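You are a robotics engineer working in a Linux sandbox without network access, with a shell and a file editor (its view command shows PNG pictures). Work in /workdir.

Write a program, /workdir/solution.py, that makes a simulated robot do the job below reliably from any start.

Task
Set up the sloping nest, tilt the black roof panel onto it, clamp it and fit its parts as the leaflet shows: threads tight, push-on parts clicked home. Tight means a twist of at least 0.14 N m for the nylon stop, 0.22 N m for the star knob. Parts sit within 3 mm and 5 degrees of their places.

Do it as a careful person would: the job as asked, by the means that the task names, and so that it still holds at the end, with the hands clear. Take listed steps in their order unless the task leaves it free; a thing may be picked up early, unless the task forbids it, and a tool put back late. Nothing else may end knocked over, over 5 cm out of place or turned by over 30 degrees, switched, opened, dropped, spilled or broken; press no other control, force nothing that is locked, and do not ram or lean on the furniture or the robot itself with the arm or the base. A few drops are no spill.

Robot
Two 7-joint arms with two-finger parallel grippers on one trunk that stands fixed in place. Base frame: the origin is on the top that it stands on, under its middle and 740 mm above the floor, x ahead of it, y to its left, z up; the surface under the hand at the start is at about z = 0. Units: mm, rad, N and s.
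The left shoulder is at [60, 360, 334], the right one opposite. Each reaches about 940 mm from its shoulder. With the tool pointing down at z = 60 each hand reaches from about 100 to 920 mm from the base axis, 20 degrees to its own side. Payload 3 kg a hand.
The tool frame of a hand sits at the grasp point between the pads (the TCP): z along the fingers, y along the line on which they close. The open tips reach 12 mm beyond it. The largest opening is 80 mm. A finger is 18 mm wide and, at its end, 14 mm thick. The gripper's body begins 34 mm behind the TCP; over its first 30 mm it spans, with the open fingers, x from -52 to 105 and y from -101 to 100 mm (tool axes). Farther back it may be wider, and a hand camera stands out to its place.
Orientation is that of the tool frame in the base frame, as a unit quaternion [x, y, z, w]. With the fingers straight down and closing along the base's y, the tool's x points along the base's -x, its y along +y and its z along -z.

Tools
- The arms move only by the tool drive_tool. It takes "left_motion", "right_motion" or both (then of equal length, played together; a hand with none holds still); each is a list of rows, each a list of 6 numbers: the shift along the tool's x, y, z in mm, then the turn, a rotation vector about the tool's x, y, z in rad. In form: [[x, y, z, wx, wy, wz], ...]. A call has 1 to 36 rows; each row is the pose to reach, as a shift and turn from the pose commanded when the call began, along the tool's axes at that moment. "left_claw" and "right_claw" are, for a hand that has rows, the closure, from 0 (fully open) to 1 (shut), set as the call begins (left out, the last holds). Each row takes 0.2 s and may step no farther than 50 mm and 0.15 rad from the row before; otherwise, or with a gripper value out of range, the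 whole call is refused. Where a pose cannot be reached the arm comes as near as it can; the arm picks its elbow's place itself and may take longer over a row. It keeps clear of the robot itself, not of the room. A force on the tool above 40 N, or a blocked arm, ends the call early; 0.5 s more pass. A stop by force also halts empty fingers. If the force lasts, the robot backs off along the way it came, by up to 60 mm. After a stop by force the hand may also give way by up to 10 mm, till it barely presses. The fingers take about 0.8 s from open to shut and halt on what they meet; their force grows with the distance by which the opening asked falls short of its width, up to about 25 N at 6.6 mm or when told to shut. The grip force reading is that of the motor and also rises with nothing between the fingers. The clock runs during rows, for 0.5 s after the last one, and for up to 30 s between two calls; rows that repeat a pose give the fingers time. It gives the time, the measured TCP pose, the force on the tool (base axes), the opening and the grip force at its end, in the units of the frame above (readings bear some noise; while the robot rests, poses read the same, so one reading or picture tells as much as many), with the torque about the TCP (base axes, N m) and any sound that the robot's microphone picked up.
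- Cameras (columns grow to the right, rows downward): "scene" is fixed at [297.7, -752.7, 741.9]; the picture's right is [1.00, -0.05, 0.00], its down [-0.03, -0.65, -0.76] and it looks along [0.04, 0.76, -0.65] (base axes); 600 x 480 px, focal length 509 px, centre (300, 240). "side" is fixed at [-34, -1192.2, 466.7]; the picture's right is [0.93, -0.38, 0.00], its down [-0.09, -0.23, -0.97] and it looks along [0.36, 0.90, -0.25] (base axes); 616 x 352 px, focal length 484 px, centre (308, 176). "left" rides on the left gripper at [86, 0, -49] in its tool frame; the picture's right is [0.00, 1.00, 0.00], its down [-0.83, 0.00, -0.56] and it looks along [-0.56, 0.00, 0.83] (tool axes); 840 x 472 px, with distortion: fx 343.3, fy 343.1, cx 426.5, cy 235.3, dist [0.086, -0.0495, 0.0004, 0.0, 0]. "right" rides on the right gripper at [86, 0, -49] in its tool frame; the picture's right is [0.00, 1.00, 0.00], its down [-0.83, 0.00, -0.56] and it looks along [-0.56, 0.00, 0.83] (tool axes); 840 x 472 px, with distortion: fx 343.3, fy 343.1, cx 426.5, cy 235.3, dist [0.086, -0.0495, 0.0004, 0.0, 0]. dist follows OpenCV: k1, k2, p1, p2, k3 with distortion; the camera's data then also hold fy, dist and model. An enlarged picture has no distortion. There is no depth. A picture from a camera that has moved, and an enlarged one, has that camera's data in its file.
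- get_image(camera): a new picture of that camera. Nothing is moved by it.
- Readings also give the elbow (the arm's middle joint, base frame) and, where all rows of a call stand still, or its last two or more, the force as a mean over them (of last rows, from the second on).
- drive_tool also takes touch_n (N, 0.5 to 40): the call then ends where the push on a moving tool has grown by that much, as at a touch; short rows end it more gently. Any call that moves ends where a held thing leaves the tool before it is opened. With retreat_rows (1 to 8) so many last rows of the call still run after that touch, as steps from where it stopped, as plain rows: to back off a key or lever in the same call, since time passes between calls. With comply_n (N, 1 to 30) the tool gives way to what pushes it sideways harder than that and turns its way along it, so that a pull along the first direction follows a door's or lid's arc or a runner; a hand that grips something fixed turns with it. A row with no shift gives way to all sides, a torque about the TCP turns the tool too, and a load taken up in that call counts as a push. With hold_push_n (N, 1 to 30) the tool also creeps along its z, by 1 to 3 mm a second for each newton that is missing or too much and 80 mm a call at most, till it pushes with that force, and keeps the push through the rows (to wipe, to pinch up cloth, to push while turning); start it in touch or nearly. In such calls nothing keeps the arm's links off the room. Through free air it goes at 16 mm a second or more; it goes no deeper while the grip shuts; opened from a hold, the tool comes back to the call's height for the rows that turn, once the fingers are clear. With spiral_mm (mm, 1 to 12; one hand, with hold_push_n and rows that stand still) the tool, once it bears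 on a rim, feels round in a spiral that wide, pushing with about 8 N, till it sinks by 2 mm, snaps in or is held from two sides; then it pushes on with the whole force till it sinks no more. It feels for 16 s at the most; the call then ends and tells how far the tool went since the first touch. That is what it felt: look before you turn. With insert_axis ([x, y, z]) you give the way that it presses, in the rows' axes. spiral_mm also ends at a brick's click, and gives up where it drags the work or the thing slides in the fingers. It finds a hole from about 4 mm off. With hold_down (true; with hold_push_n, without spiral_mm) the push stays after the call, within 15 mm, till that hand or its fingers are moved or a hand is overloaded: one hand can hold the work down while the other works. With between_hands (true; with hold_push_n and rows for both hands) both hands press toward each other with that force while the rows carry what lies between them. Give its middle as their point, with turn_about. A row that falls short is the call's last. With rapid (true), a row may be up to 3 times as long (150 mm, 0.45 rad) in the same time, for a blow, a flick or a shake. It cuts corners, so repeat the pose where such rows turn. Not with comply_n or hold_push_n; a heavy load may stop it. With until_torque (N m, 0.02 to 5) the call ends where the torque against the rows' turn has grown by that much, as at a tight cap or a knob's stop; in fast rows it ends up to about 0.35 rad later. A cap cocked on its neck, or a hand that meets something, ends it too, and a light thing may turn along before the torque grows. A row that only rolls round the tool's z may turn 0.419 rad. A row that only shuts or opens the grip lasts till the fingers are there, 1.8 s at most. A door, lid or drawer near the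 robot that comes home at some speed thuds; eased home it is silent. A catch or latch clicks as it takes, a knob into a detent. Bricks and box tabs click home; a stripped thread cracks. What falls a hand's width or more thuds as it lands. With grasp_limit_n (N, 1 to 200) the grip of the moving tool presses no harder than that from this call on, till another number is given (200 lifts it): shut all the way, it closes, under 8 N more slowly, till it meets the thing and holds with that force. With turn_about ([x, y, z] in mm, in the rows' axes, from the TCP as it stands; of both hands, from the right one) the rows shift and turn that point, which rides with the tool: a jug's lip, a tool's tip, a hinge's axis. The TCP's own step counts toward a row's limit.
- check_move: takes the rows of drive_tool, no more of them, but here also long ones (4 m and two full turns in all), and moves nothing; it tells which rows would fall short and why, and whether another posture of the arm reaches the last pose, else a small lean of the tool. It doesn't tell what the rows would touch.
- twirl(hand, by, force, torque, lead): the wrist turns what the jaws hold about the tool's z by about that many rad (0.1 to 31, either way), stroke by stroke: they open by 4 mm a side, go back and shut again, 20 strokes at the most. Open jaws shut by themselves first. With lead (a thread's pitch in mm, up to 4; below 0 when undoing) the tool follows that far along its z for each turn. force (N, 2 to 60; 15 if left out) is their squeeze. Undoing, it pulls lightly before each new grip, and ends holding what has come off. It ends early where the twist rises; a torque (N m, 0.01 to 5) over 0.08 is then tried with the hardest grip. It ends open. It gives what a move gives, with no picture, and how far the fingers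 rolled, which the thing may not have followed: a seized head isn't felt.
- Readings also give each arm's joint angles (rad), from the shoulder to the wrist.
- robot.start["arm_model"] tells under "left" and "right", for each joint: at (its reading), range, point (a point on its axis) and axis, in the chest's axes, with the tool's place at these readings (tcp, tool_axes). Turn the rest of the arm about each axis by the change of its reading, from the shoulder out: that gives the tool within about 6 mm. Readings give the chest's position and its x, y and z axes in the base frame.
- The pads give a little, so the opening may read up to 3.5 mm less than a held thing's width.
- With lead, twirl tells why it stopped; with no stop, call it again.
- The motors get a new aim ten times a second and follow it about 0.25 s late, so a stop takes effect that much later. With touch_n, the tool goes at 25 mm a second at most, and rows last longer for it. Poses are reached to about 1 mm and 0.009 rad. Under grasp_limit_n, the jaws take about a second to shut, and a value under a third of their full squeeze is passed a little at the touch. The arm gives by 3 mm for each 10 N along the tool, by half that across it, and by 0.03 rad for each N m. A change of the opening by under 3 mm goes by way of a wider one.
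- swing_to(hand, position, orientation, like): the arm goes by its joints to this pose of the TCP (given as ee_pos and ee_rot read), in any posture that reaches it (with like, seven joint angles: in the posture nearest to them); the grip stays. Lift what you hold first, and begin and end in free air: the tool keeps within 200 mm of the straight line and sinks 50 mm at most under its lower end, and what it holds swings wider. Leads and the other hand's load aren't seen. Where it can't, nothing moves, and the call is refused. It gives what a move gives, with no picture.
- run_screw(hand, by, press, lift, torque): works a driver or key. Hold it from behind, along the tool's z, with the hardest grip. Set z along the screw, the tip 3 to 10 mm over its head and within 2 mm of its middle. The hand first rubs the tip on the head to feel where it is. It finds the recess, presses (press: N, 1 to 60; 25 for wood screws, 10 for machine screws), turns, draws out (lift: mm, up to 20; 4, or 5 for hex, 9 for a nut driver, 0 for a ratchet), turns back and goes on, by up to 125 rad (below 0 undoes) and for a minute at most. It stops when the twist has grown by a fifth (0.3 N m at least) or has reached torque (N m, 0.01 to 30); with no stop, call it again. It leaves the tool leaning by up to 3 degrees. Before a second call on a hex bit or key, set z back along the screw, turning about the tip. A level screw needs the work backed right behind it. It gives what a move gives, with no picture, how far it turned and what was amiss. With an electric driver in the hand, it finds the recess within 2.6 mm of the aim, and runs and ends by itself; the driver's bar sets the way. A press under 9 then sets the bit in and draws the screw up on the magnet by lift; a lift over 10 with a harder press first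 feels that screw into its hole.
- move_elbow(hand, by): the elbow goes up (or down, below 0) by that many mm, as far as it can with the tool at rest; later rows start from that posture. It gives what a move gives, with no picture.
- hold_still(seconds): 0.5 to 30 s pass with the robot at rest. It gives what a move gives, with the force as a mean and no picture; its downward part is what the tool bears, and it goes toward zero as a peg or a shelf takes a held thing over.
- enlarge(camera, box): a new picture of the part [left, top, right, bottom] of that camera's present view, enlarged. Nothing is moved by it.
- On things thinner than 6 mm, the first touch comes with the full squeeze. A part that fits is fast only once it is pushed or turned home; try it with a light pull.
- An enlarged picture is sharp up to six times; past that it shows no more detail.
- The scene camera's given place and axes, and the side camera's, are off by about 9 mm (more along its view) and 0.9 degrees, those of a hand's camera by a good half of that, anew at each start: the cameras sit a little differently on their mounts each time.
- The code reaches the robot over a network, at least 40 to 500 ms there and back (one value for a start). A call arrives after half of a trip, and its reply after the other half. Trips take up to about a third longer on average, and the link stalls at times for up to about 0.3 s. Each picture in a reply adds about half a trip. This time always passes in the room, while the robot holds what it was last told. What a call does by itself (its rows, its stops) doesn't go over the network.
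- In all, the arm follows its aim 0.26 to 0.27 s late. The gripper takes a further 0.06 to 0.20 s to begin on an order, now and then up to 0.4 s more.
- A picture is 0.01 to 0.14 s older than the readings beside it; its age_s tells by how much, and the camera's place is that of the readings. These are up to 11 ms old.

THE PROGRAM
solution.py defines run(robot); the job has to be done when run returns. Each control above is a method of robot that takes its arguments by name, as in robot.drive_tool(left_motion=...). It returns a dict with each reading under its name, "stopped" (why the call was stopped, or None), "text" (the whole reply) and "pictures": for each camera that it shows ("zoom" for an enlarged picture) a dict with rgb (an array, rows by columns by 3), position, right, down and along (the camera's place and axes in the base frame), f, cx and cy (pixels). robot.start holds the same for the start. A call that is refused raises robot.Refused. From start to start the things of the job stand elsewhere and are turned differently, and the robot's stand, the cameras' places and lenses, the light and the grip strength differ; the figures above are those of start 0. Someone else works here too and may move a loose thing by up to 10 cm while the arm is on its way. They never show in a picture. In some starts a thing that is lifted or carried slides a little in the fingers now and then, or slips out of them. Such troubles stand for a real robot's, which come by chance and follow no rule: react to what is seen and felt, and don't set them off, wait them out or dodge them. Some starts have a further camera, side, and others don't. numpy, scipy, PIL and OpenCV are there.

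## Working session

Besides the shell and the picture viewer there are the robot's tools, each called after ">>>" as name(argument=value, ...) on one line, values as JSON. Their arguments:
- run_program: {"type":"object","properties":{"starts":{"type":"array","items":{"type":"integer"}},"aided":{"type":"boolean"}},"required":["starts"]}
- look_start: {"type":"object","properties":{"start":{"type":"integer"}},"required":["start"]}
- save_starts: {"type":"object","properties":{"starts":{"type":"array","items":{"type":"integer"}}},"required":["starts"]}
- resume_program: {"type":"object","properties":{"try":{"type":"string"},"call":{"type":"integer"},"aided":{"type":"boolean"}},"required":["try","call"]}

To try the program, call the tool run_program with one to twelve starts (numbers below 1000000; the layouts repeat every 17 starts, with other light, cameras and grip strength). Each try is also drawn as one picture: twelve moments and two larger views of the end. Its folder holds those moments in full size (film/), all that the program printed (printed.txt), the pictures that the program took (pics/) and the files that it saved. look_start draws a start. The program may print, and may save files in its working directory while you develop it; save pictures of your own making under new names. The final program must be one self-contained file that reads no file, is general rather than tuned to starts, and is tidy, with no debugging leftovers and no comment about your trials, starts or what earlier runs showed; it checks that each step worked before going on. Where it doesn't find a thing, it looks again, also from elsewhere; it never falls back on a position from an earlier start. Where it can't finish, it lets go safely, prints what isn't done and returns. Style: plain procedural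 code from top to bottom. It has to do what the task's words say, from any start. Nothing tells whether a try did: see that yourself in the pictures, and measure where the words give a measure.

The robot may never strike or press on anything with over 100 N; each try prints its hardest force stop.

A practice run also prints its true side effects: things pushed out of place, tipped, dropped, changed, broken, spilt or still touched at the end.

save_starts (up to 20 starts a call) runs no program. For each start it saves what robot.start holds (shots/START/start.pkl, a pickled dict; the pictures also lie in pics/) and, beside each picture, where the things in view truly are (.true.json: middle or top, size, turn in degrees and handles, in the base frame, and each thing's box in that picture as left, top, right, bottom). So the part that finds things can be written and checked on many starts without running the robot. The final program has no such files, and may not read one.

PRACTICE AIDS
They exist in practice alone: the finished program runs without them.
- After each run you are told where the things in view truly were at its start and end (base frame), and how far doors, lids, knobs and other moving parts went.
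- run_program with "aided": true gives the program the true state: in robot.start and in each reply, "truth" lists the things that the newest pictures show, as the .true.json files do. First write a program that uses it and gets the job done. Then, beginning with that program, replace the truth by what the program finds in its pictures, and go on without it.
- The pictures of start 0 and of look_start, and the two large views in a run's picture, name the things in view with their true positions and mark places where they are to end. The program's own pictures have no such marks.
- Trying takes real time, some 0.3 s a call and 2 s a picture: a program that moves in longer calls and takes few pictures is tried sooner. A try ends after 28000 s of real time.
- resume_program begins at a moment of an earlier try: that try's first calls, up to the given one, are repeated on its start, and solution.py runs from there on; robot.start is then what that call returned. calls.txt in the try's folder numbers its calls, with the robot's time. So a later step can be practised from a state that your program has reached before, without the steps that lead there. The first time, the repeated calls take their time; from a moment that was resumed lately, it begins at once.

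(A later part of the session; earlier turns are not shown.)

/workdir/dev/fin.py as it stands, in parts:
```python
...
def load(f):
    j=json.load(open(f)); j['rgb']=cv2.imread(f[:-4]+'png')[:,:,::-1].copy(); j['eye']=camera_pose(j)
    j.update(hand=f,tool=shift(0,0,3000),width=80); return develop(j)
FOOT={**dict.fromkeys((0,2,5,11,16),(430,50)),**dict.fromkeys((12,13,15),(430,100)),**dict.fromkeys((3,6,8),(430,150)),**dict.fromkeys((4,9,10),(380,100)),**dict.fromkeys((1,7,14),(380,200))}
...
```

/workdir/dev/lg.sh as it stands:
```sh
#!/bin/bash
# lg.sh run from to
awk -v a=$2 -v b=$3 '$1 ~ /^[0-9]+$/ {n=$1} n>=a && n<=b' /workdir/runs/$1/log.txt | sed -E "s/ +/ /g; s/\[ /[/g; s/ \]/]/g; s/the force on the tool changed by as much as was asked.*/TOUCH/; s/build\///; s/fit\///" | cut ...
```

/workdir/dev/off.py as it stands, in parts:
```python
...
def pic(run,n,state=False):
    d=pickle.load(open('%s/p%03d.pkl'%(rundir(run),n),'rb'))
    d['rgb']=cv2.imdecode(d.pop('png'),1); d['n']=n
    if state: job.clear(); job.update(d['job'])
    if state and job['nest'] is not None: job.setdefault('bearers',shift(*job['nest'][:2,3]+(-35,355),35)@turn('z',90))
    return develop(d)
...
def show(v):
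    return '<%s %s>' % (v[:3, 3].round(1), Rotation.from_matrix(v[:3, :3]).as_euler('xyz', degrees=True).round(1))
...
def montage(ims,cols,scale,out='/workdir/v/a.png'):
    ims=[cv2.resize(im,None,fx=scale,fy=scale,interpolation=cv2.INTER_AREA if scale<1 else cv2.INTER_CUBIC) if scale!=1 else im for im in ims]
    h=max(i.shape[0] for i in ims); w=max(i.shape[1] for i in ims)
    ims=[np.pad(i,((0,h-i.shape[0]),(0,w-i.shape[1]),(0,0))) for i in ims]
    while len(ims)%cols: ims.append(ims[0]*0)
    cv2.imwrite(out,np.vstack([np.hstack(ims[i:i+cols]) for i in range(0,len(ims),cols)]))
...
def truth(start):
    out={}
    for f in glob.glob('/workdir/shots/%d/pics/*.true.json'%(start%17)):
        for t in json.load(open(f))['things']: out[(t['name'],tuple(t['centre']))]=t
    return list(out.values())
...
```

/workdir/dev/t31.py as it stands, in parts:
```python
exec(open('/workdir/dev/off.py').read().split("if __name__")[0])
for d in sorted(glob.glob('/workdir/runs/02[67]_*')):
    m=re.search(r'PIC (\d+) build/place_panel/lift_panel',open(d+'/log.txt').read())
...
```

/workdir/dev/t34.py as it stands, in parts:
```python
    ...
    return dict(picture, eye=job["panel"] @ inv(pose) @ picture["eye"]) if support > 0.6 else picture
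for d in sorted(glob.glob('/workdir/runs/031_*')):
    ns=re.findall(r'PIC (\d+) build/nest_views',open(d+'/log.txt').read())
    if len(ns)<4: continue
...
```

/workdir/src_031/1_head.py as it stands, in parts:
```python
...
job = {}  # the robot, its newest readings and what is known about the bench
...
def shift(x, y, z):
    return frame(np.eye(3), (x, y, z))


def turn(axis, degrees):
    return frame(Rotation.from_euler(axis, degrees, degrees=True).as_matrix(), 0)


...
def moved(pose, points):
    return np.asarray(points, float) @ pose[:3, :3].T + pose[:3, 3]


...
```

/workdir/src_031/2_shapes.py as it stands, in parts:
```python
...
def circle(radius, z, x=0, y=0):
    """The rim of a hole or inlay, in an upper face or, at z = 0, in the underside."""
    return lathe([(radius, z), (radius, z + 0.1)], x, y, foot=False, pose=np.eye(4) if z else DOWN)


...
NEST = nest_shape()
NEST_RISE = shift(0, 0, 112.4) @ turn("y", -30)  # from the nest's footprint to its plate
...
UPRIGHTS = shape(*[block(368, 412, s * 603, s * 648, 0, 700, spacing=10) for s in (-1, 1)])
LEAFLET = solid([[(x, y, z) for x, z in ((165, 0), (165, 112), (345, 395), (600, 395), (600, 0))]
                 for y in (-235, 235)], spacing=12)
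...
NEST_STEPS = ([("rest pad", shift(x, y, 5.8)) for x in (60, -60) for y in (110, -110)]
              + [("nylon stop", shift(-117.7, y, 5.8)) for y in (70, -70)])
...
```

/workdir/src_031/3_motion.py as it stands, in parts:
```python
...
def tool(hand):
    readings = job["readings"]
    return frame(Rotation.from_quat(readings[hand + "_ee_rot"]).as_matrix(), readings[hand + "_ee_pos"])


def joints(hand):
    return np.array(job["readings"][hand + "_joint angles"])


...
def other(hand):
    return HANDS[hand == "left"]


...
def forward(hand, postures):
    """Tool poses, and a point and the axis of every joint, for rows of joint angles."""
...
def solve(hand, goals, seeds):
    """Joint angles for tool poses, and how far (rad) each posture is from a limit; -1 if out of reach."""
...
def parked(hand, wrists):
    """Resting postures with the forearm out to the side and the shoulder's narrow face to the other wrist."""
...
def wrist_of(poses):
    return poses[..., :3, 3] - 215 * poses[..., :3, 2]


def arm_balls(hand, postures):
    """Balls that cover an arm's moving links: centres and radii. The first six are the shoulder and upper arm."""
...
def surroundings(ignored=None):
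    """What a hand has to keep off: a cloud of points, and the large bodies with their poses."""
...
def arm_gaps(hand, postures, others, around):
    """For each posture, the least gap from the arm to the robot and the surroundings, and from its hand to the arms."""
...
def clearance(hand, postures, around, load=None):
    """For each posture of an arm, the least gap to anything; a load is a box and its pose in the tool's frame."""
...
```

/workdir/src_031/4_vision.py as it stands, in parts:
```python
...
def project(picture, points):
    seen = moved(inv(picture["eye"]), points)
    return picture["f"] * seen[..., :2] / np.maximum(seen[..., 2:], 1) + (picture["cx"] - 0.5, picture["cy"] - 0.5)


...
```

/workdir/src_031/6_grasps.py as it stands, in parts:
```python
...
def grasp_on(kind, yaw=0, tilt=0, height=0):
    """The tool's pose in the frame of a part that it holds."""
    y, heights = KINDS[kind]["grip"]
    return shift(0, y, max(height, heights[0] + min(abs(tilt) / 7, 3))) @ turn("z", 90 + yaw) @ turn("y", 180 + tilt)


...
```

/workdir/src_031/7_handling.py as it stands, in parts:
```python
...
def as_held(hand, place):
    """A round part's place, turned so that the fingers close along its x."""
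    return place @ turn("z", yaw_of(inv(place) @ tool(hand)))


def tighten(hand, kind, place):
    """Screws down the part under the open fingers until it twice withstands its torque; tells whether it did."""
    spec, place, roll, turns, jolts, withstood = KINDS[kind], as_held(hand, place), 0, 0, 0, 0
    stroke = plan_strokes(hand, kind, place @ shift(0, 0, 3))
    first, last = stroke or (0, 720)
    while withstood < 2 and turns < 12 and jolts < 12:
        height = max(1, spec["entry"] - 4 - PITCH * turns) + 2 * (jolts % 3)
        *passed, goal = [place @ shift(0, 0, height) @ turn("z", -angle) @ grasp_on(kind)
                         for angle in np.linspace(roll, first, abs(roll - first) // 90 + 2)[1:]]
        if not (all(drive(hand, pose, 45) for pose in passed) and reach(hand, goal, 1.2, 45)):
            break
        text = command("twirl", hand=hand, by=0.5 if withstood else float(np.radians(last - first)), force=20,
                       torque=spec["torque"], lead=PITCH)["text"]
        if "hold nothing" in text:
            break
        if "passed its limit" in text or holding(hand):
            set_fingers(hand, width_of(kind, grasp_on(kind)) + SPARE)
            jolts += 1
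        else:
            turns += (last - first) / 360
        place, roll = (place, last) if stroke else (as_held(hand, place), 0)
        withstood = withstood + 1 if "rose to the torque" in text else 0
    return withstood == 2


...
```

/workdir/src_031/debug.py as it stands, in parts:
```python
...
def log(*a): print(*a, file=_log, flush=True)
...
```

```bash
cd /workdir && bash dev/lg.sh 031_start354 186 204 330; grep -c "leant" runs/0[23]*/log.txt | grep -v ":0"
```

```text
186 407.8 fasten/insert/stay r {'hold_push_n': 10} [317. 90.1 101.] F [2.7 1.6 -10.2] M [-0. 0.04 -0.01] w 27.1 42.3 
187 409.4 fasten/set_fingers/stay r {'right_claw': 0.53} [317. 90. 100.9] F [-0.3 -0.2 -0.6] M [0.01 -0.03 -0.01] w 38.4 0.1 
188 411.6 fasten/withdraw/drive r [304.1 90.2 123.] F [-0.3 0.9 0.4] M [0.01 -0.03 0.01] w 38.4 0.1 
189 413.0 fasten/withdraw/drive r [302. 89.2 153.3] F [-0.2 -0.6 -1.] M [-0.02 0.01 0.] w 38.4 0.1 
190 PIC 33 fit
 seen rest pad 0 > {'snap': 4, 'pop': 0}
 = plan_direct {{nylon stop <[143.4 179.9 0.1] [0. 0. -2.7]>} right cost 0.0 grasp <[0. 0. 28.1] [180. 15. -75.]> q[1.36 0.35 0.08 2.4 0.39 0.16 -0.73]} 1.6s
191 417.8 make_room/travel/swing/swing_once l [257.1 920.5 179.3] F [0.7 0.3 0.1] M [0.01 0.03 -0.01] w 46.2 0.1 
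192 419.0 pick/set_fingers/stay r {'right_claw': 0.57} [302.1 89.4 153.2] F [-0.3 -0.4 0.1] M [-0. 0.01 0.] w 34.2 0.0 
193 421.0 pick/travel/swing/swing_once r [199.3 141.6 120.5] F [0. -0.2 -0.1] M [0.04 -0.01 0.03] w 34.2 0.2 
194 422.9 pick/travel/swing/swing_once r [145.3 172.5 97.4] F [0.4 -1. 0.2] M [0.02 0. -0.01] w 34.2 0.0 
196 PIC 34 pick
 = confirm <[143.5 179.9 0.1] [0. 0. -2.7]> 0.1s
197 426.2 pick/drive r {'touch_n': 6} [144. 176.6 59.1] F [-0.2 -0.5 -0.] M [-0.02 0.01 0.01] w 34.2 0.1 
198 428.4 pick/drive r {'touch_n': 6} [143.6 179.2 28.5] F [-0.2 0.7 -0.2] M [-0. 0.02 0.] w 34.2 0.0 
199 429.6 pick/set_fingers/stay r {'right_claw': 1.0} [143.3 179.5 28.4] F [0. -0.2 0.7] M [0.01 -0.02 -0.] w 23.3 42.0 
200 431.8 pick/drive r [144.9 172.4 97.4] F [-1. 0.1 0.1] M [0.02 0. -0.01] w 23.3 42.6 
201 433.8 make_room/travel/swing/swing_once l [244.5 944.3 284.5] F [0.5 -0.1 1.1] M [0. -0.02 0.02] w 46.2 0.1 
202 436.0 carry/travel/swing/swing_once r [249.9 270.3 126.] F [-0.2 0.9 -0.1] M [0.02 -0.04 -0.02] w 0.0 31.6 
203 437.6 make_room/travel/swing/swing_once r [250.4 270.4 126.9] F [0.7 0.1 -0.1] M [-0.01 -0.03 0.01] w 0.0 31.4 ['stopped (right hand): the held thing left the tool; the commanded pose is now the measured one']
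204 440.4 look/make_room/travel/drive r {'touch_n': 10} [244.3 268.8 175.1] F [0.7 -0.4 0.3] M [-0. -0.02 0.06] w 0.0 31.4 
runs/023_start211/log.txt:2
runs/031_start364/log.txt:20
```

```bash
cd /workdir && bash dev/lg.sh 031_start364 122 140 250; grep "leant" runs/023_start211/log.txt | cut -c1-300; grep -B12 -m1 "^108 " runs/031_start364/log.txt | grep "plan_any {" | cut -c1-250; ls runs/031_start364/film; python - <<'E'
exec(open('/workdir/dev/off.py').read().split("if __name")[0])
p=pic('031_start364',24,True); print(joints('right'),joints('left')); print(job['arm']['right']['low'],job['arm']['right']['high'])
E
```

```text
122 237.2 set_down/travel/drive r {'touch_n': 10} [567.3 -219.4 420.7] F [0.4 0.2 -0.3] M [0. 0.01 0.04] w 27.0 25.9 ['the right wrist leant on something, up to 15 N', 'hardest press of base, trunk or arm so far: 54 N', 'stopped in row 2 (right hand)
123 PIC 25 set_down/in_hand/in_hand
 in hand <[-0.1 -0.7 -0.6] [-0. -0. 0.]>
 = plan_direct {{rest pad <[500. -220. 0.1] [0. 0. 0.]>} right cost 0.0 grasp <[0. 0. 16.] [180. 0. 165.]> q[0.31 0.25 -0. 2.52 0. 0.37 0.57]} 1.0s
124 240.6 set_down/travel/swing/swing_once r [566.4 -218.1 418.6] F [0.3 0.3 -0.4] M [0.01 0.04 0.] w 27.0 25.9 ['the right wrist leant on something, up to 21 N', 'hardest press of base, trunk or arm so far: 54 N', 'stopped (right hand): the arm was 
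125 243.4 set_down/travel/drive r {'touch_n': 10} [578.9 -219.6 462.3] F [-1.3 0.6 0.2] M [-0.05 0.02 0.03] w 27.0 25.7 ['the right wrist leant on something, up to 45 N', 'hardest press of base, trunk or arm so far: 54 N', 'stopped in row 6 (right ha
126 245.2 set_down/travel/swing/swing_once r [567.9 -158.8 540.8] F [-0.6 0.5 0.1] M [0.02 0.01 -0.02] w 27.0 26.4 ['the right wrist leant on something, up to 14 N', 'hardest press of base, trunk or arm so far: 54 N']
127 246.8 set_down/travel/swing/swing_once r [604.4 -169.5 379.4] F [-0. 0.3 -0.4] M [0.01 0.01 0.01] w 27.0 25.5 ['the right wrist leant on something, up to 168 N', 'hardest press of base, trunk or arm so far: 54 N', 'stopped (right hand): the arm w
128 248.3 set_down/travel/drive r {'touch_n': 10} [604.9 -169.4 380.6] F [-0.1 0.7 0.3] M [0. 0. 0.02] w 27.0 25.9 ['the right wrist leant on something, up to 27 N', 'hardest press of base, trunk or arm so far: 54 N', 'stopped in row 2 (right hand): 
129 249.4 set_down/travel/swing/swing_once r [606.3 -168.4 377.4] F [-0.2 0.1 -0.6] M [-0. 0.01 0.01] w 27.0 26.0 ['the right wrist leant on something, up to 33 N', 'hardest press of base, trunk or arm so far: 54 N', 'stopped (right hand): the arm wa
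130 250.3 set_down/travel/drive r {'touch_n': 10} [606.3 -168.3 378.] F [-0. -0.5 -0.3] M [-0. -0.02 -0.03] w 27.0 25.8 ['the right wrist leant on something, up to 20 N', 'hardest press of base, trunk or arm so far: 54 N', 'stopped in row 1 (right ha
131 251.4 set_down/travel/swing/swing_once r [607.5 -167.2 374.6] F [-1.4 -0.6 0.3] M [-0.01 0. 0.] w 27.0 26.1 ['the right wrist leant on something, up to 34 N', 'hardest press of base, trunk or arm so far: 54 N', 'stopped (right hand): the arm was 
132 252.4 set_down/travel/drive r {'touch_n': 10} [607.1 -167.3 374.8] F [0.1 0.3 -0.6] M [-0.01 -0.01 0.] w 27.0 25.8 ['the right wrist leant on something, up to 61 N', 'hardest press of base, trunk or arm so far: 54 N', 'stopped in row 1 (right han
133 PIC 26 set_down/in_hand/in_hand
 in hand <[0.3 0.3 -0.4] [-0. 0. 0.]>
 = plan_direct {{rest pad <[500. -220. 0.1] [0. 0. -30.]>} right cost 0.0 grasp <[0. 0. 16.] [180. 0. -165.]> q[0.31 0.25 -0. 2.52 0. 0.37 0.57]} 0.9s
134 256.4 set_down/travel/swing/swing_once r [598.2 -164.8 378.2] F [0.3 0.2 0.1] M [0.02 0. -0.01] w 27.0 25.6 ['the right wrist leant on something, up to 38 N', 'hardest press of base, trunk or arm so far: 54 N', 'stopped (right hand): the arm was 
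135 259.0 set_down/travel/drive r {'touch_n': 10} [608. -171.4 424.2] F [0.2 -0.5 -0.5] M [-0.02 0.03 -0.02] w 27.0 26.0 ['hardest press of base, trunk or arm so far: 54 N']
136 260.4 set_down/travel/swing/swing_once r [611.1 -168.3 382.7] F [-0.6 -0.7 -0.1] M [0.04 0. 0.03] w 27.0 25.7 ['the right wrist leant on something, up to 63 N', 'hardest press of base, trunk or arm so far: 54 N', 'stopped (right hand): the arm wa
137 263.0 set_down/travel/drive r {'touch_n': 10} [622.5 -176.8 427.8] F [0.7 0.2 -1.] M [-0.02 -0.02 -0.02] w 27.0 25.8 ['the right wrist leant on something, up to 10 N', 'hardest press of base, trunk or arm so far: 54 N']
138 265.6 set_down/travel/swing/swing_once r [504.7 -239.8 249.8] F [0.1 0. -0.2] M [-0.03 0.01 0.] w 26.9 26.4 ['hardest press of base, trunk or arm so far: 54 N']
139 267.1 set_down/travel/swing/swing_once r [504.8 -239.7 85.] F [0.2 -0.7 0.6] M [-0.01 -0.02 0.] w 26.5 26.3 ['hardest press of base, trunk or arm so far: 54 N']
140 269.6 set_down/drive r {'touch_n': 4} [499.4 -217.7 50.6] F [0.4 -0.4 0.1] M [0.01 0.01 0.01] w 26.5 25.7 ['hardest press of base, trunk or arm so far: 54 N']
161 397.4 build/fit/pick/drive l {'touch_n': 6} [200.8 410.7  46.2] F [-0.1 -0.2  0.4] M [ 0.01 -0.01 -0.03] w 34.3 0.0 ['the left forearm leant on something, up to 38 N', 'hardest press of base, trunk or arm so far: 33 N', 'stopped in row 4 (left hand): the arm was blocked (forearm on something out
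162 399.2 build/fit/pick/drive l  [204.  409.1  91.2] F [ 0.4 -0.3  0.6] M [ 0.02 -0.02  0.02] w 34.3 0.1 ['the left forearm leant on something, up to 7 N', 'hardest press of base, trunk or arm so far: 33 N']
  = plan_any {{rest pad <[174.4 298.    0.1] [0.  0.  1.3]>} right cost 0.0 grasp <[-1.9  1.9 25.4] [180. -53. 135.]> q[1.22 0.64 0.05 1.94 1.65 0.73 0.45]} 7.1s
00_0s.png
01_50s.png
02_96s.png
03_197s.png
04_306s.png
05_459s.png
06_711s.png
07_936s.png
08_1173s.png
09_1504s.png
10_1787s.png
11_2178s.png
[1.2  0.64 0.07 1.94 1.64 0.7  0.46] [ 0.84 -0.53 -2.08  1.9  -0.05  1.   -0.77]
[-2.86 -1.73 -2.86  0.1  -2.86 -0.58 -3.65] [2.86 1.73 2.86 3.04 2.86 3.12 2.08]
```

View /workdir/runs/031_start364/film.png

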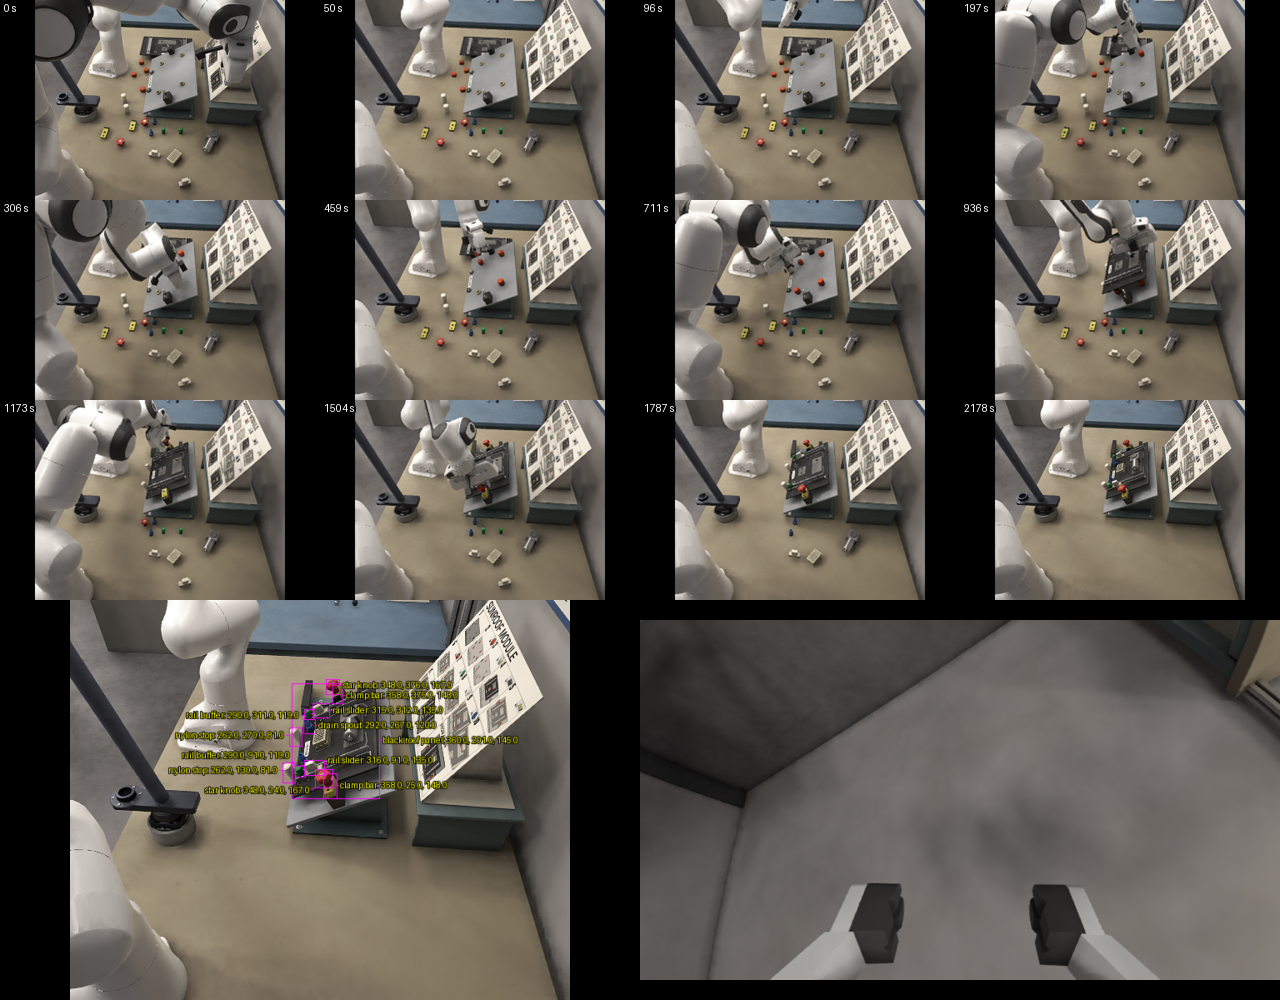

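```bash
cd /workdir && python - <<'E'
exec(open('/workdir/dev/fin.py').read().split("if __name__==")[0])
for s in range(17):
    for t in truth(s):
        if 'leaf' in t['name']: print(s,FOOT[s],{k:v for k,v in t.items() if k not in('box','name')})
print({t['name'] for s in range(17) for t in truth(s)})
E
ls shots/7/pics
```

```text
{'rail slider', 'clamp bar', 'black roof panel', 'drain spout', 'star knob', 'nylon stop', 'rest pad', 'rail buffer'}
000_left.json
000_left.png
000_left.true.json
000_right.json
000_right.png
000_right.true.json
000_scene.json
000_scene.png
000_scene.true.json
000_side.json
000_side.png
000_side.true.json
```

```bash
cd /workdir && ls shots | tr '\n' ' '; cat > dev/t35.py <<'E'
exec(open('/workdir/dev/fin.py').read().split("if __name__==")[0])
ims=[]
for s in map(int,sys.argv[2:]):
    f='/workdir/shots/%d/pics/000_%s.json'%(s,sys.argv[1])
    if not os.path.exists(f): continue
    p=load(f); im=p['rgb'][:,:,::-1].copy(); F=shift(*FOOT[s%17],0); im=cv2.resize(im,None,fx=2,fy=2,interpolation=cv2.INTER_CUBIC)
    for pts,c in ((moved(F,LEAFLET['point']),(255,0,255)),(moved(F@NEST_RISE,NEST['solids'][0]['point']),(0,255,255))):
        for u,v in project(p,pts)*2+0.5: cv2.circle(im,(int(u),int(v)),1,c,-1)
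    u,v=(project(p,moved(F,(230,0,230)))*2).astype(int); im=np.pad(im,((300,300),(300,300),(0,0)))[v+40:v+560,u+70:u+540].copy()
    cv2.putText(im,str(s),(5,20),0,0.7,(0,255,255),2); ims.append(im)
montage(ims,3,1)
E
python dev/t35.py side 0 1 2 3 4 7 14 9 10 | head
```

```text
0 1 10 11 12 13 14 15 16 2 3 4 5 6 7 8 9 
```

View /workdir/v/a.png

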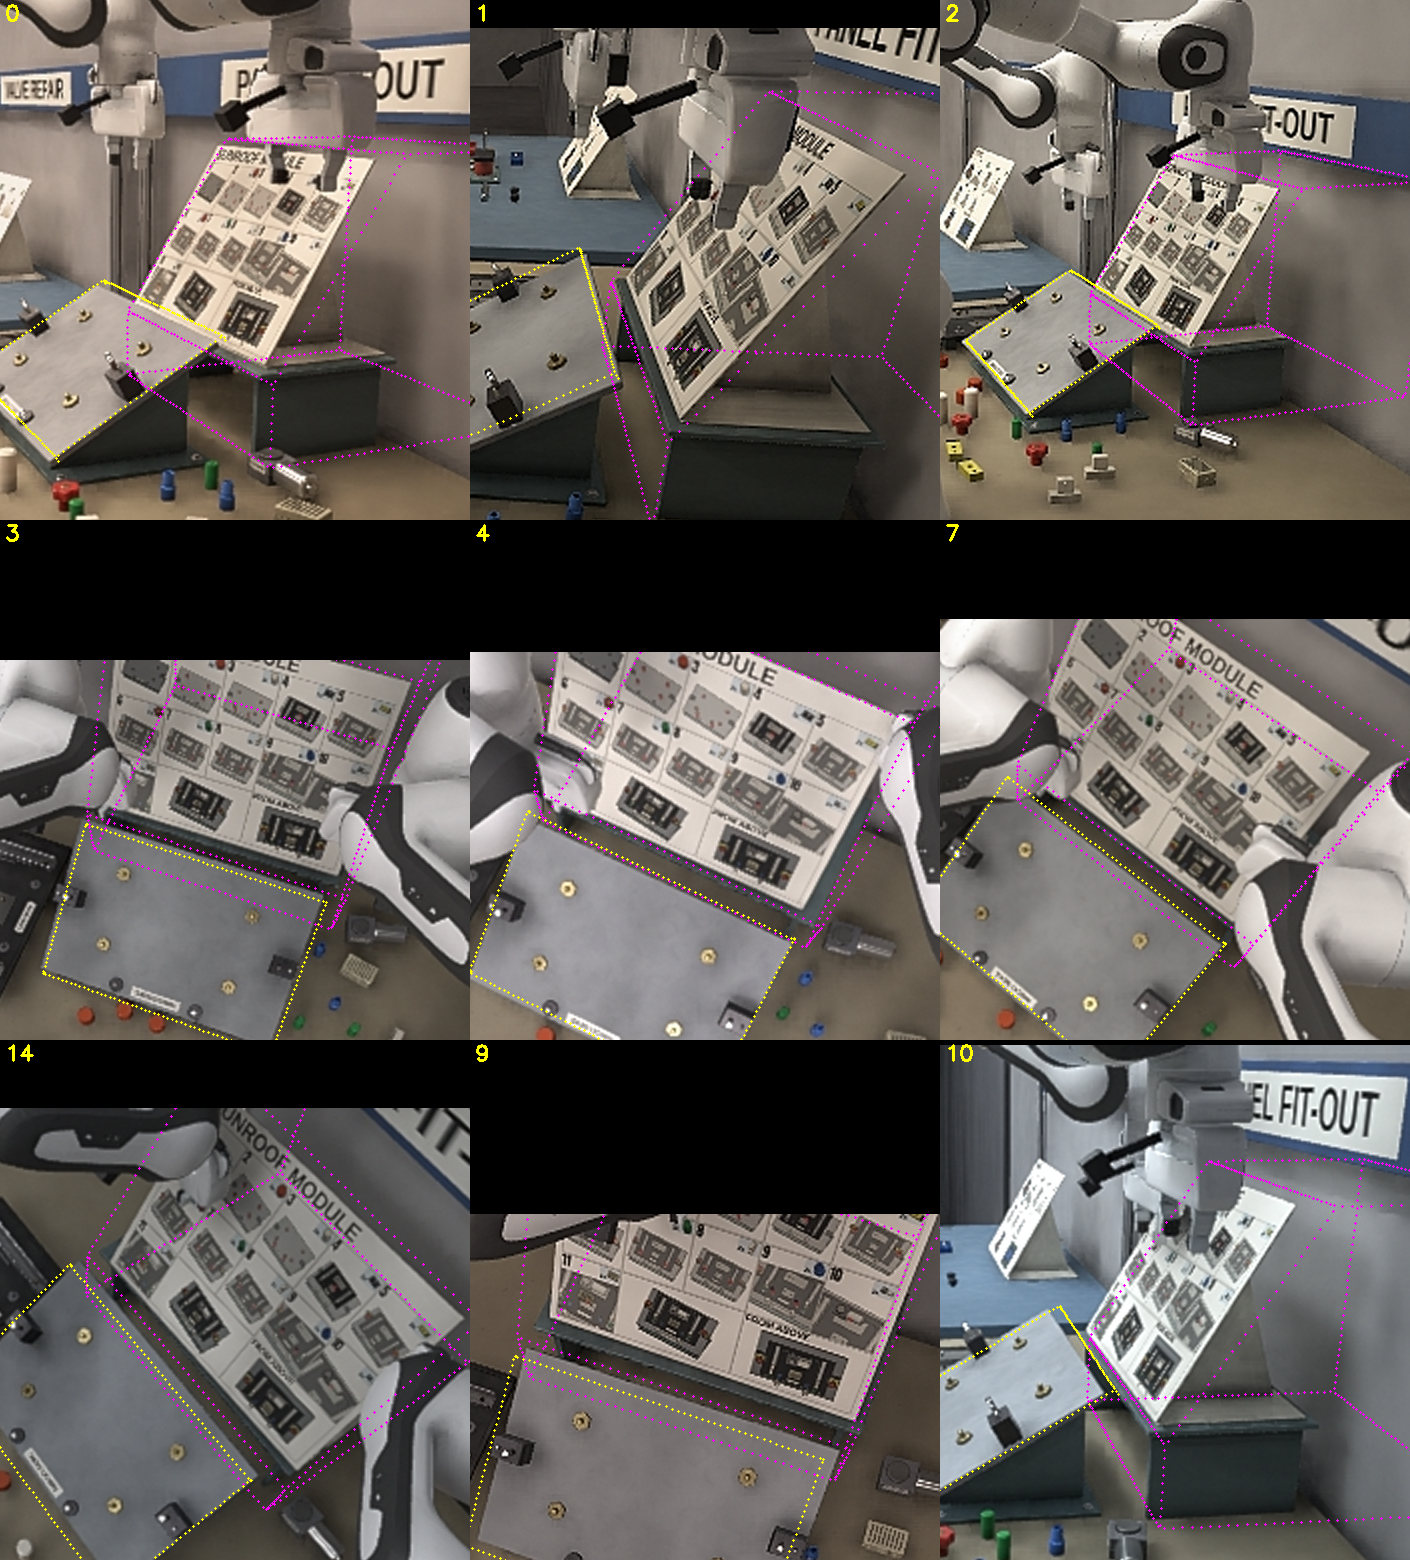

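```bash
cd /workdir && python - <<'E'
exec(open('/workdir/dev/off.py').read().split("if __name")[0])
for n in (25,26):
    p=pic('031_start364',n,True); q=joints('right'); print(q,show(tool('right')),tool('right')[:3,2], job['nest'][:3,3])
    c,r=arm_balls('right',q); print(np.c_[c[0],r][6:].round(0)); print(clearance('right',[q],surroundings()))
    poses,points,axes=forward('right',q); print(points[0,5],axes[0,5],points[0,6],axes[0,6])
E
python dev/off.py 031_start364 2 0.8 25 26
```

```text
[0.05 0.48 0.18 1.19 0.17 2.26 0.17] <[ 567.3 -219.4  420.7] [ 169.2  -45.8 -168.1]> [-0.73  0.04 -0.69] [380.27 200.31 112.44]
[[ 288. -382.  572.   60.]
 [ 267. -285.  580.   60.]
 [ 368. -315.  587.   62.]
 [ 436. -301.  596.   62.]
 [ 504. -287.  604.   62.]
 [ 568. -205.  631.   50.]
 [ 644. -179.  644.   50.]
 [ 652. -217.  633.   50.]
 [ 659. -255.  623.   50.]
 [ 723. -228.  569.   46.]
 [ 698. -226.  545.   46.]
 [ 673. -225.  521.   46.]]
[23.95]
[ 659.34 -254.92  623.39] [-0.19  0.95  0.25] [ 640.02 -223.42  489.9 ] [-0.72  0.04 -0.69]
[0.1  0.36 0.08 1.49 0.45 1.76 0.4 ] <[ 607.1 -167.3  374.8] [162.8 -34.5 171.4]> [-0.49  0.37 -0.79] [380.27 200.31 112.44]
[[ 255. -384.  600.   60.]
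 [ 237. -285.  602.   60.]
 [ 337. -319.  595.   62.]
 [ 406. -306.  590.   62.]
 [ 475. -294.  586.   62.]
 [ 551. -218.  611.   50.]
 [ 629. -195.  611.   50.]
 [ 631. -231.  593.   50.]
 [ 632. -266.  575.   50.]
 [ 712. -248.  544.   46.]
 [ 695. -235.  516.   46.]
 [ 678. -222.  489.   46.]]
[34.88]
[ 631.99 -266.47  574.89] [-0.03  0.89  0.45] [ 655.97 -204.93  453.13] [-0.49  0.37 -0.79]
```

View /workdir/v/a.png

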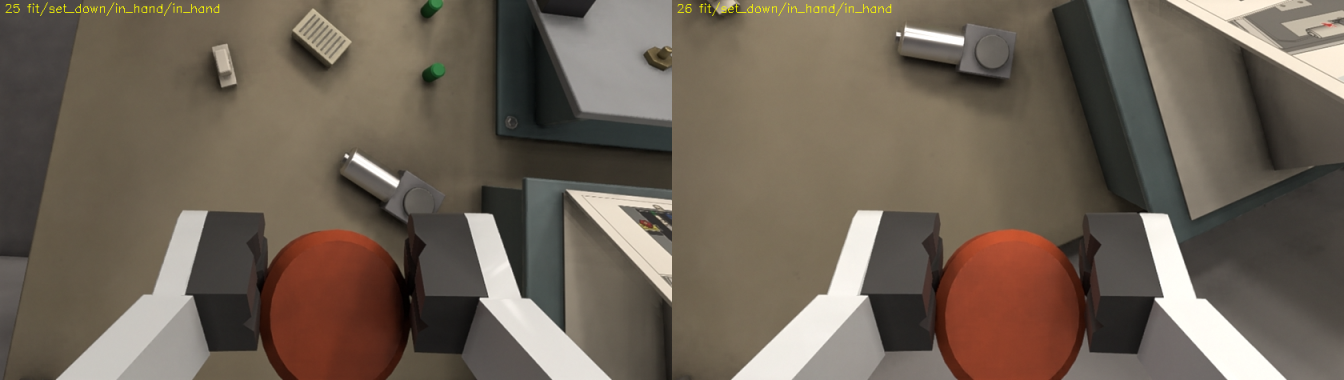

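```bash
cd /workdir && cat > dev/t36.py <<'E'
exec(open('/workdir/dev/fin.py').read().split("if __name__==")[0])
ims=[]
for a in sys.argv[1:]:
    s,c=a.split(':'); s=int(s)
    f='/workdir/shots/%d/pics/000_%s.json'%(s,c)
    if not os.path.exists(f): continue
    p=load(f); im=p['rgb'][:,:,::-1].copy(); F=shift(*FOOT[s%17],0)
    print(a,p['eye'][:3,3]-F[:3,3],p['eye'][:3,2])
    for pts,c in ((moved(F,UPRIGHTS['point'][::3]),(255,0,255)),(moved(F,[(412,y,z) for y in range(-650,651,30) for z in (0,400,500,600)]),(0,255,255))):
        for u,v in project(p,pts): cv2.circle(im,(int(u),int(v)),0,c,-1)
    cv2.putText(im,a,(5,20),0,0.7,(0,255,255),2); ims.append(im)
montage(ims,3,0.8)
E
python dev/t36.py $(for s in 0 1 2 5 6 8 10 11 12 13 15 16; do echo $s:side; done)
```

```text
0:side [ -464.  -1242.2   466.7] [ 0.36  0.9  -0.25]
1:side [ -32.4 -940.4  550.5] [-0.09  0.88 -0.47]
2:side [ -584.2 -1596.6   640.5] [ 0.29  0.91 -0.29]
5:side [-120.9 -967.1  376.8] [ 0.03  0.96 -0.28]
6:side [-382.9 -292.8 1137.4] [ 0.26  0.28 -0.92]
8:side [-380.4  888.9  598.9] [ 0.29 -0.84 -0.46]
10:side [ -148.  -1284.4   561.1] [ 0.09  0.94 -0.34]
11:side [ -989.2 -1948.2   815.8] [ 0.41  0.86 -0.3 ]
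12:side [ -137.7 -1349.6   453.8] [ 0.05  0.97 -0.24]
13:side [-334.  -997.2  407.4] [ 0.34  0.89 -0.29]
15:side [-458.1 -130.3 1112.4] [ 0.39  0.05 -0.92]
16:side [-230.9  908.4  571.3] [ 0.23 -0.87 -0.45]
```

View /workdir/v/a.png

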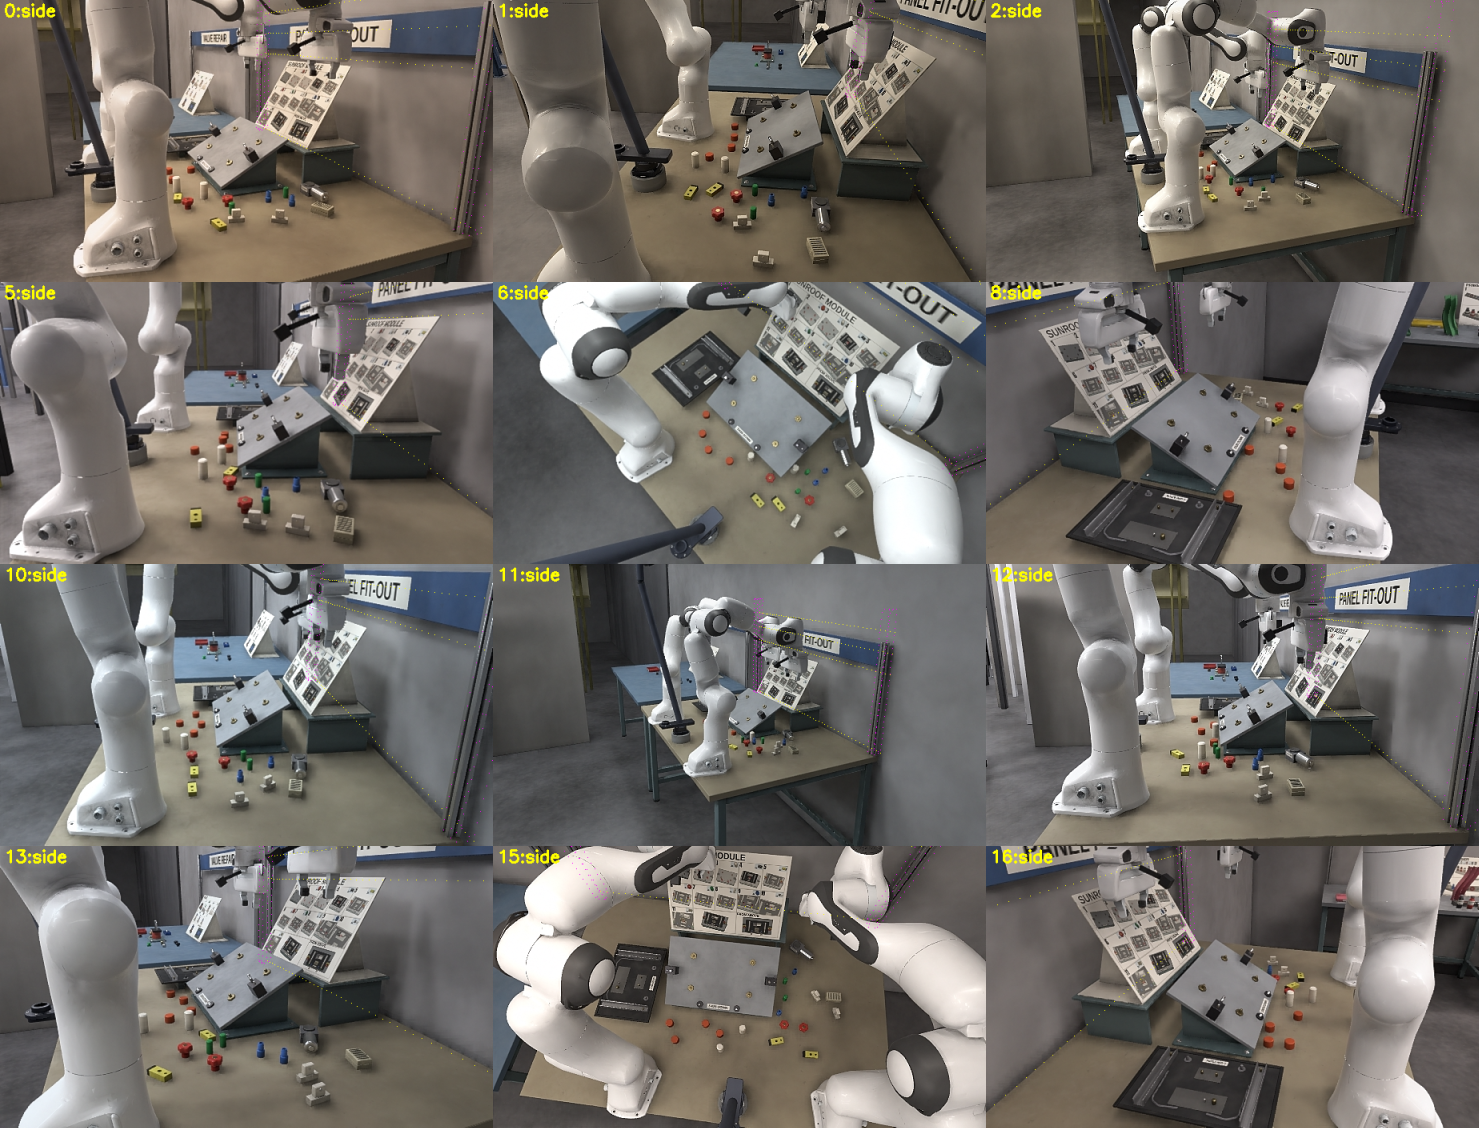

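```bash
cd /workdir && grep -h "swing_once" runs/0[23]*/log.txt | grep -o "'stopped[^;]*" | sed 's/row [0-9]*//; s/(\(left\|right\) hand)//' | cut -c1-70 | sort | uniq -c; grep -h "swing_once" runs/0[23]*/log.txt | grep -o "REFUSED.\{60\}" | sed 's/[0-9]\+/N/g' | sort | uniq -c; for d in runs/02[1-7]_* runs/031_*; do s=${d##*start}; l=$((s%17)); if [ $l = 1 -o $l = 7 -o $l = 14 ]; then echo $d $l $(grep "= plan_strokes" $d/log.txt | cut -c18-30) $(grep -c "meet the other arm" $d/log.txt); fi; done 2>/dev/null; cat > dev/t37.py <<'E'
exec(open('/workdir/dev/off.py').read().split("if __name")[0])
def rooms(hand,kind,place,others):
    arm, around, rolls = job["arm"][hand], surroundings(), np.arange(-180, 181, 30)
    goals = np.array([place @ turn("z", -roll) @ grasp_on(kind) for roll in rolls])
    seeds = joints(hand) + np.outer(np.radians(rolls), np.eye(7)[6]) * (arm["axis"][6] @ arm["tool"][:3, 2])
    postures, slack = solve(hand, goals, seeds)
    return arm_gaps(hand, postures, others, around).round(0), postures[6]
for d in sorted(glob.glob('/workdir/runs/02[67]_*')+glob.glob('/workdir/runs/031_*')):
    if int(d.split('start')[1])%17 not in (1,7,14): continue
    L=open(d+'/log.txt').read(); k=L.find('= plan_strokes')
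    if k<0: continue
    n=int(re.findall(r'PIC (\d+)',L[:k])[-1]); p=pic(d,n,True); hand=p['hand']; kind='nylon stop'
    place=as_held(hand,job['nest']@NEST_STEPS[4][1])@shift(0,0,3)
    best=parked(other(hand),wrist_of(place@grasp_on(kind)))[0]
    print(d[-12:],n,hand,joints(hand),'other',joints(other(hand))[0].round(2),best[0].round(2),'wrist',wrist_of(tool(hand)).round(0))
    print('   ',*rooms(hand,kind,place,joints(other(hand)))); print('   ',rooms(hand,kind,place,best)[0])
E
python dev/t37.py
```

```text
      4 'stopped : the arm was blocked
      6 'stopped : the arm was blocked (hand on something outside)
      4 'stopped : the force on the tool passed its limit at 40 N (the reading
     13 'stopped : the held thing left the tool
      1 REFUSED it found no way there; nothing moved [ N.N  N.N N.N]
      2 REFUSED it found no way there; nothing moved [ N.N -N.N   N.
      8 REFUSED it found no way there; nothing moved [ N.N -N.N  N.
      4 REFUSED it found no way there; nothing moved [-N.N   N.N  N.
      1 REFUSED it found no way there; nothing moved [-N.N   N.N N.
      1 REFUSED it found no way there; nothing moved [-N.N  N.N   N.
      6 REFUSED it found no way there; nothing moved [-N.N  N.N  N.
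      4 REFUSED it found no way there; nothing moved [-N.N N.N N.N]
      1 REFUSED it found no way there; nothing moved [N.   N.N N.N]
      3 REFUSED it found no way there; nothing moved [N.N   N.N  N.N]
      2 REFUSED it found no way there; nothing moved [N.N   N.N N.  ]
      1 REFUSED it found no way there; nothing moved [N.N  N.N  N.N ]
      6 REFUSED it found no way there; nothing moved [N.N  N.N N.N]
      1 REFUSED it found no way there; nothing moved [N.N -N.N  N.  ]
      1 REFUSED it found no way there; nothing moved [N.N -N.N  N.N]
      3 REFUSED it found no way there; nothing moved [N.N -N.N N.  ]
      1 REFUSED it found no way there; nothing moved [N.N N.   N.N]
      1 REFUSED it found no way there; nothing moved [N.N N.N  N.N]
      2 REFUSED it found no way there; nothing moved [N.N N.N N.N ]
     16 REFUSED it found no way there; nothing moved [N.N N.N N.N]
runs/021_start120 1 (-60, 0) 0.0s None 0.0s None 0.1s None 0.0s 0
runs/023_start201 14 (0, 60) 0.0s None 0.0s None 0.1s None 0.1s 2
runs/023_start205 1 (0, 60) 0.0s None 0.0s None 0.1s None 0.1s 2
runs/023_start211 7 (-75, -15) 0. None 0.0s None 0.0s None 0.0s None 0.0s 2
runs/024_start211 7
runs/026_start303 14 (0, 60) 0.0s None 0.1s None 0.1s None 0.1s 2
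runs/026_start307 1 (0, 60) 0.1s None 0.1s None 0.1s None 0.1s 2
runs/026_start313 7 (0, 60) 0.1s None 0.1s None 0.1s None 0.1s 2
runs/027_start320 14 0
runs/027_start324 1 (0, 60) 0.0s None 0.0s None 0.1s None 0.1s 2
runs/027_start330 7 (-75, -15) 0. None 0.0s None 0.1s None 0.0s 2
runs/031_start354 14 (-75, -15) 0. 5
runs/031_start358 1 (0, 60) 0.0s None 0.1s None 0.1s None 0.1s 2
runs/031_start364 7 (0, 60) 0.0s None 0.0s None 0.1s None 0.1s 4
runs/031_start371 14 (-30, 30) 0.0 None 0.0s None 0.1s None 0.1s 0
026_start303 35 right [ 1.25  0.57  0.08  1.82 -0.45  0.73 -1.5 ] other 0.68 0.91 wrist [196. 271. 334.]
    [18. 18. 18. 18. 18. 18. 18. 18. 18. 18. 18. 18. 18.] [ 1.29  0.67  0.06  1.8  -0.87  0.75 -1.13]
    [18. 18. 18. 18. 18. 18. 18. 18. 18. 18. 18. 18. 18.]
026_start307 38 right [ 1.31  0.57  0.    1.83 -0.39  0.71 -1.54] other 0.69 0.92 wrist [196. 270. 334.]
    [18. 18. 18. 18. 18. 18. 18. 18. 18. 18. 18. 18. 18.] [ 1.35  0.67 -0.01  1.8  -0.82  0.72 -1.16]
    [18. 18. 18. 18. 18. 18. 18. 18. 18. 18. 18. 18. 18.]
026_start313 39 right [ 1.26  0.58  0.07  1.82 -0.45  0.73 -1.49] other 0.62 0.92 wrist [195. 271. 333.]
    [17. 17. 17. 17. 17. 17. 17. 17. 17. 17. 17. 17. 17.] [ 1.3   0.67  0.05  1.8  -0.86  0.74 -1.13]
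    [17. 17. 17. 17. 17. 17. 17. 17. 17. 17. 17. 17. 17.]
027_start324 37 right [ 1.26  0.57  0.07  1.83 -0.44  0.73 -1.5 ] other 0.68 0.92 wrist [195. 270. 334.]
    [18. 18. 18. 18. 18. 18. 18. 18. 18. 18. 18. 18. 18.] [ 1.3   0.67  0.05  1.8  -0.86  0.74 -1.14]
    [18. 18. 18. 18. 18. 18. 18. 18. 18. 18. 18. 18. 18.]
027_start330 46 right [ 1.29  0.53 -0.01  1.97 -0.96  0.42  0.24] other 1.01 0.91 wrist [159. 217. 313.]
    [17. 17. 17. 17. 17. 17. 17. 17. 17. 17. 17. 17. 17.] [ 1.33  0.67  0.01  1.8  -0.83  0.73  0.16]
    [17. 17. 17. 17. 17. 17. 17. 17. 17. 17. 17. 17. 17.]
031_start354 38 right [ 1.26  0.53  0.03  1.97 -0.98  0.43  0.24] other 1.18 0.92 wrist [160. 217. 313.]
    [17. 17. 17. 17. 17. 17. 17. 17. 17. 17. 17. 17. 17.] [ 1.3   0.67  0.04  1.8  -0.85  0.74  0.17]
    [17. 17. 17. 17. 17. 17. 17. 17. 17. 17. 17. 17. 17.]
031_start358 37 right [ 1.26  0.57  0.07  1.83 -0.45  0.72 -1.5 ] other 0.69 0.92 wrist [195. 270. 334.]
    [17. 17. 17. 17. 17. 17. 17. 17. 17. 17. 17. 17. 17.] [ 1.3   0.67  0.05  1.8  -0.86  0.74 -1.14]
    [17. 17. 17. 17. 17. 17. 17. 17. 17. 17. 17. 17. 17.]
031_start364 41 right [ 1.26  0.57  0.06  1.83 -0.44  0.72 -1.5 ] other 0.63 0.92 wrist [195. 271. 334.]
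    [18. 18. 18. 18. 18. 18. 18. 18. 18. 18. 18. 18. 18.] [ 1.3   0.67  0.04  1.8  -0.86  0.74 -1.14]
    [18. 18. 18. 18. 18. 18. 18. 18. 18. 18. 18. 18. 18.]
031_start371 38 right [ 1.33  0.59  0.03  1.83 -0.79  0.78 -0.67] other 0.89 0.92 wrist [145. 270. 311.]
    [18. 18. 18. 18. 18. 18. 18. 18. 18. 18. 18. 18. 18.] [ 1.31  0.67  0.04  1.8  -0.86  0.74 -0.61]
    [18. 18. 18. 18. 18. 18. 18. 18. 18. 18. 18. 18. 18.]
```

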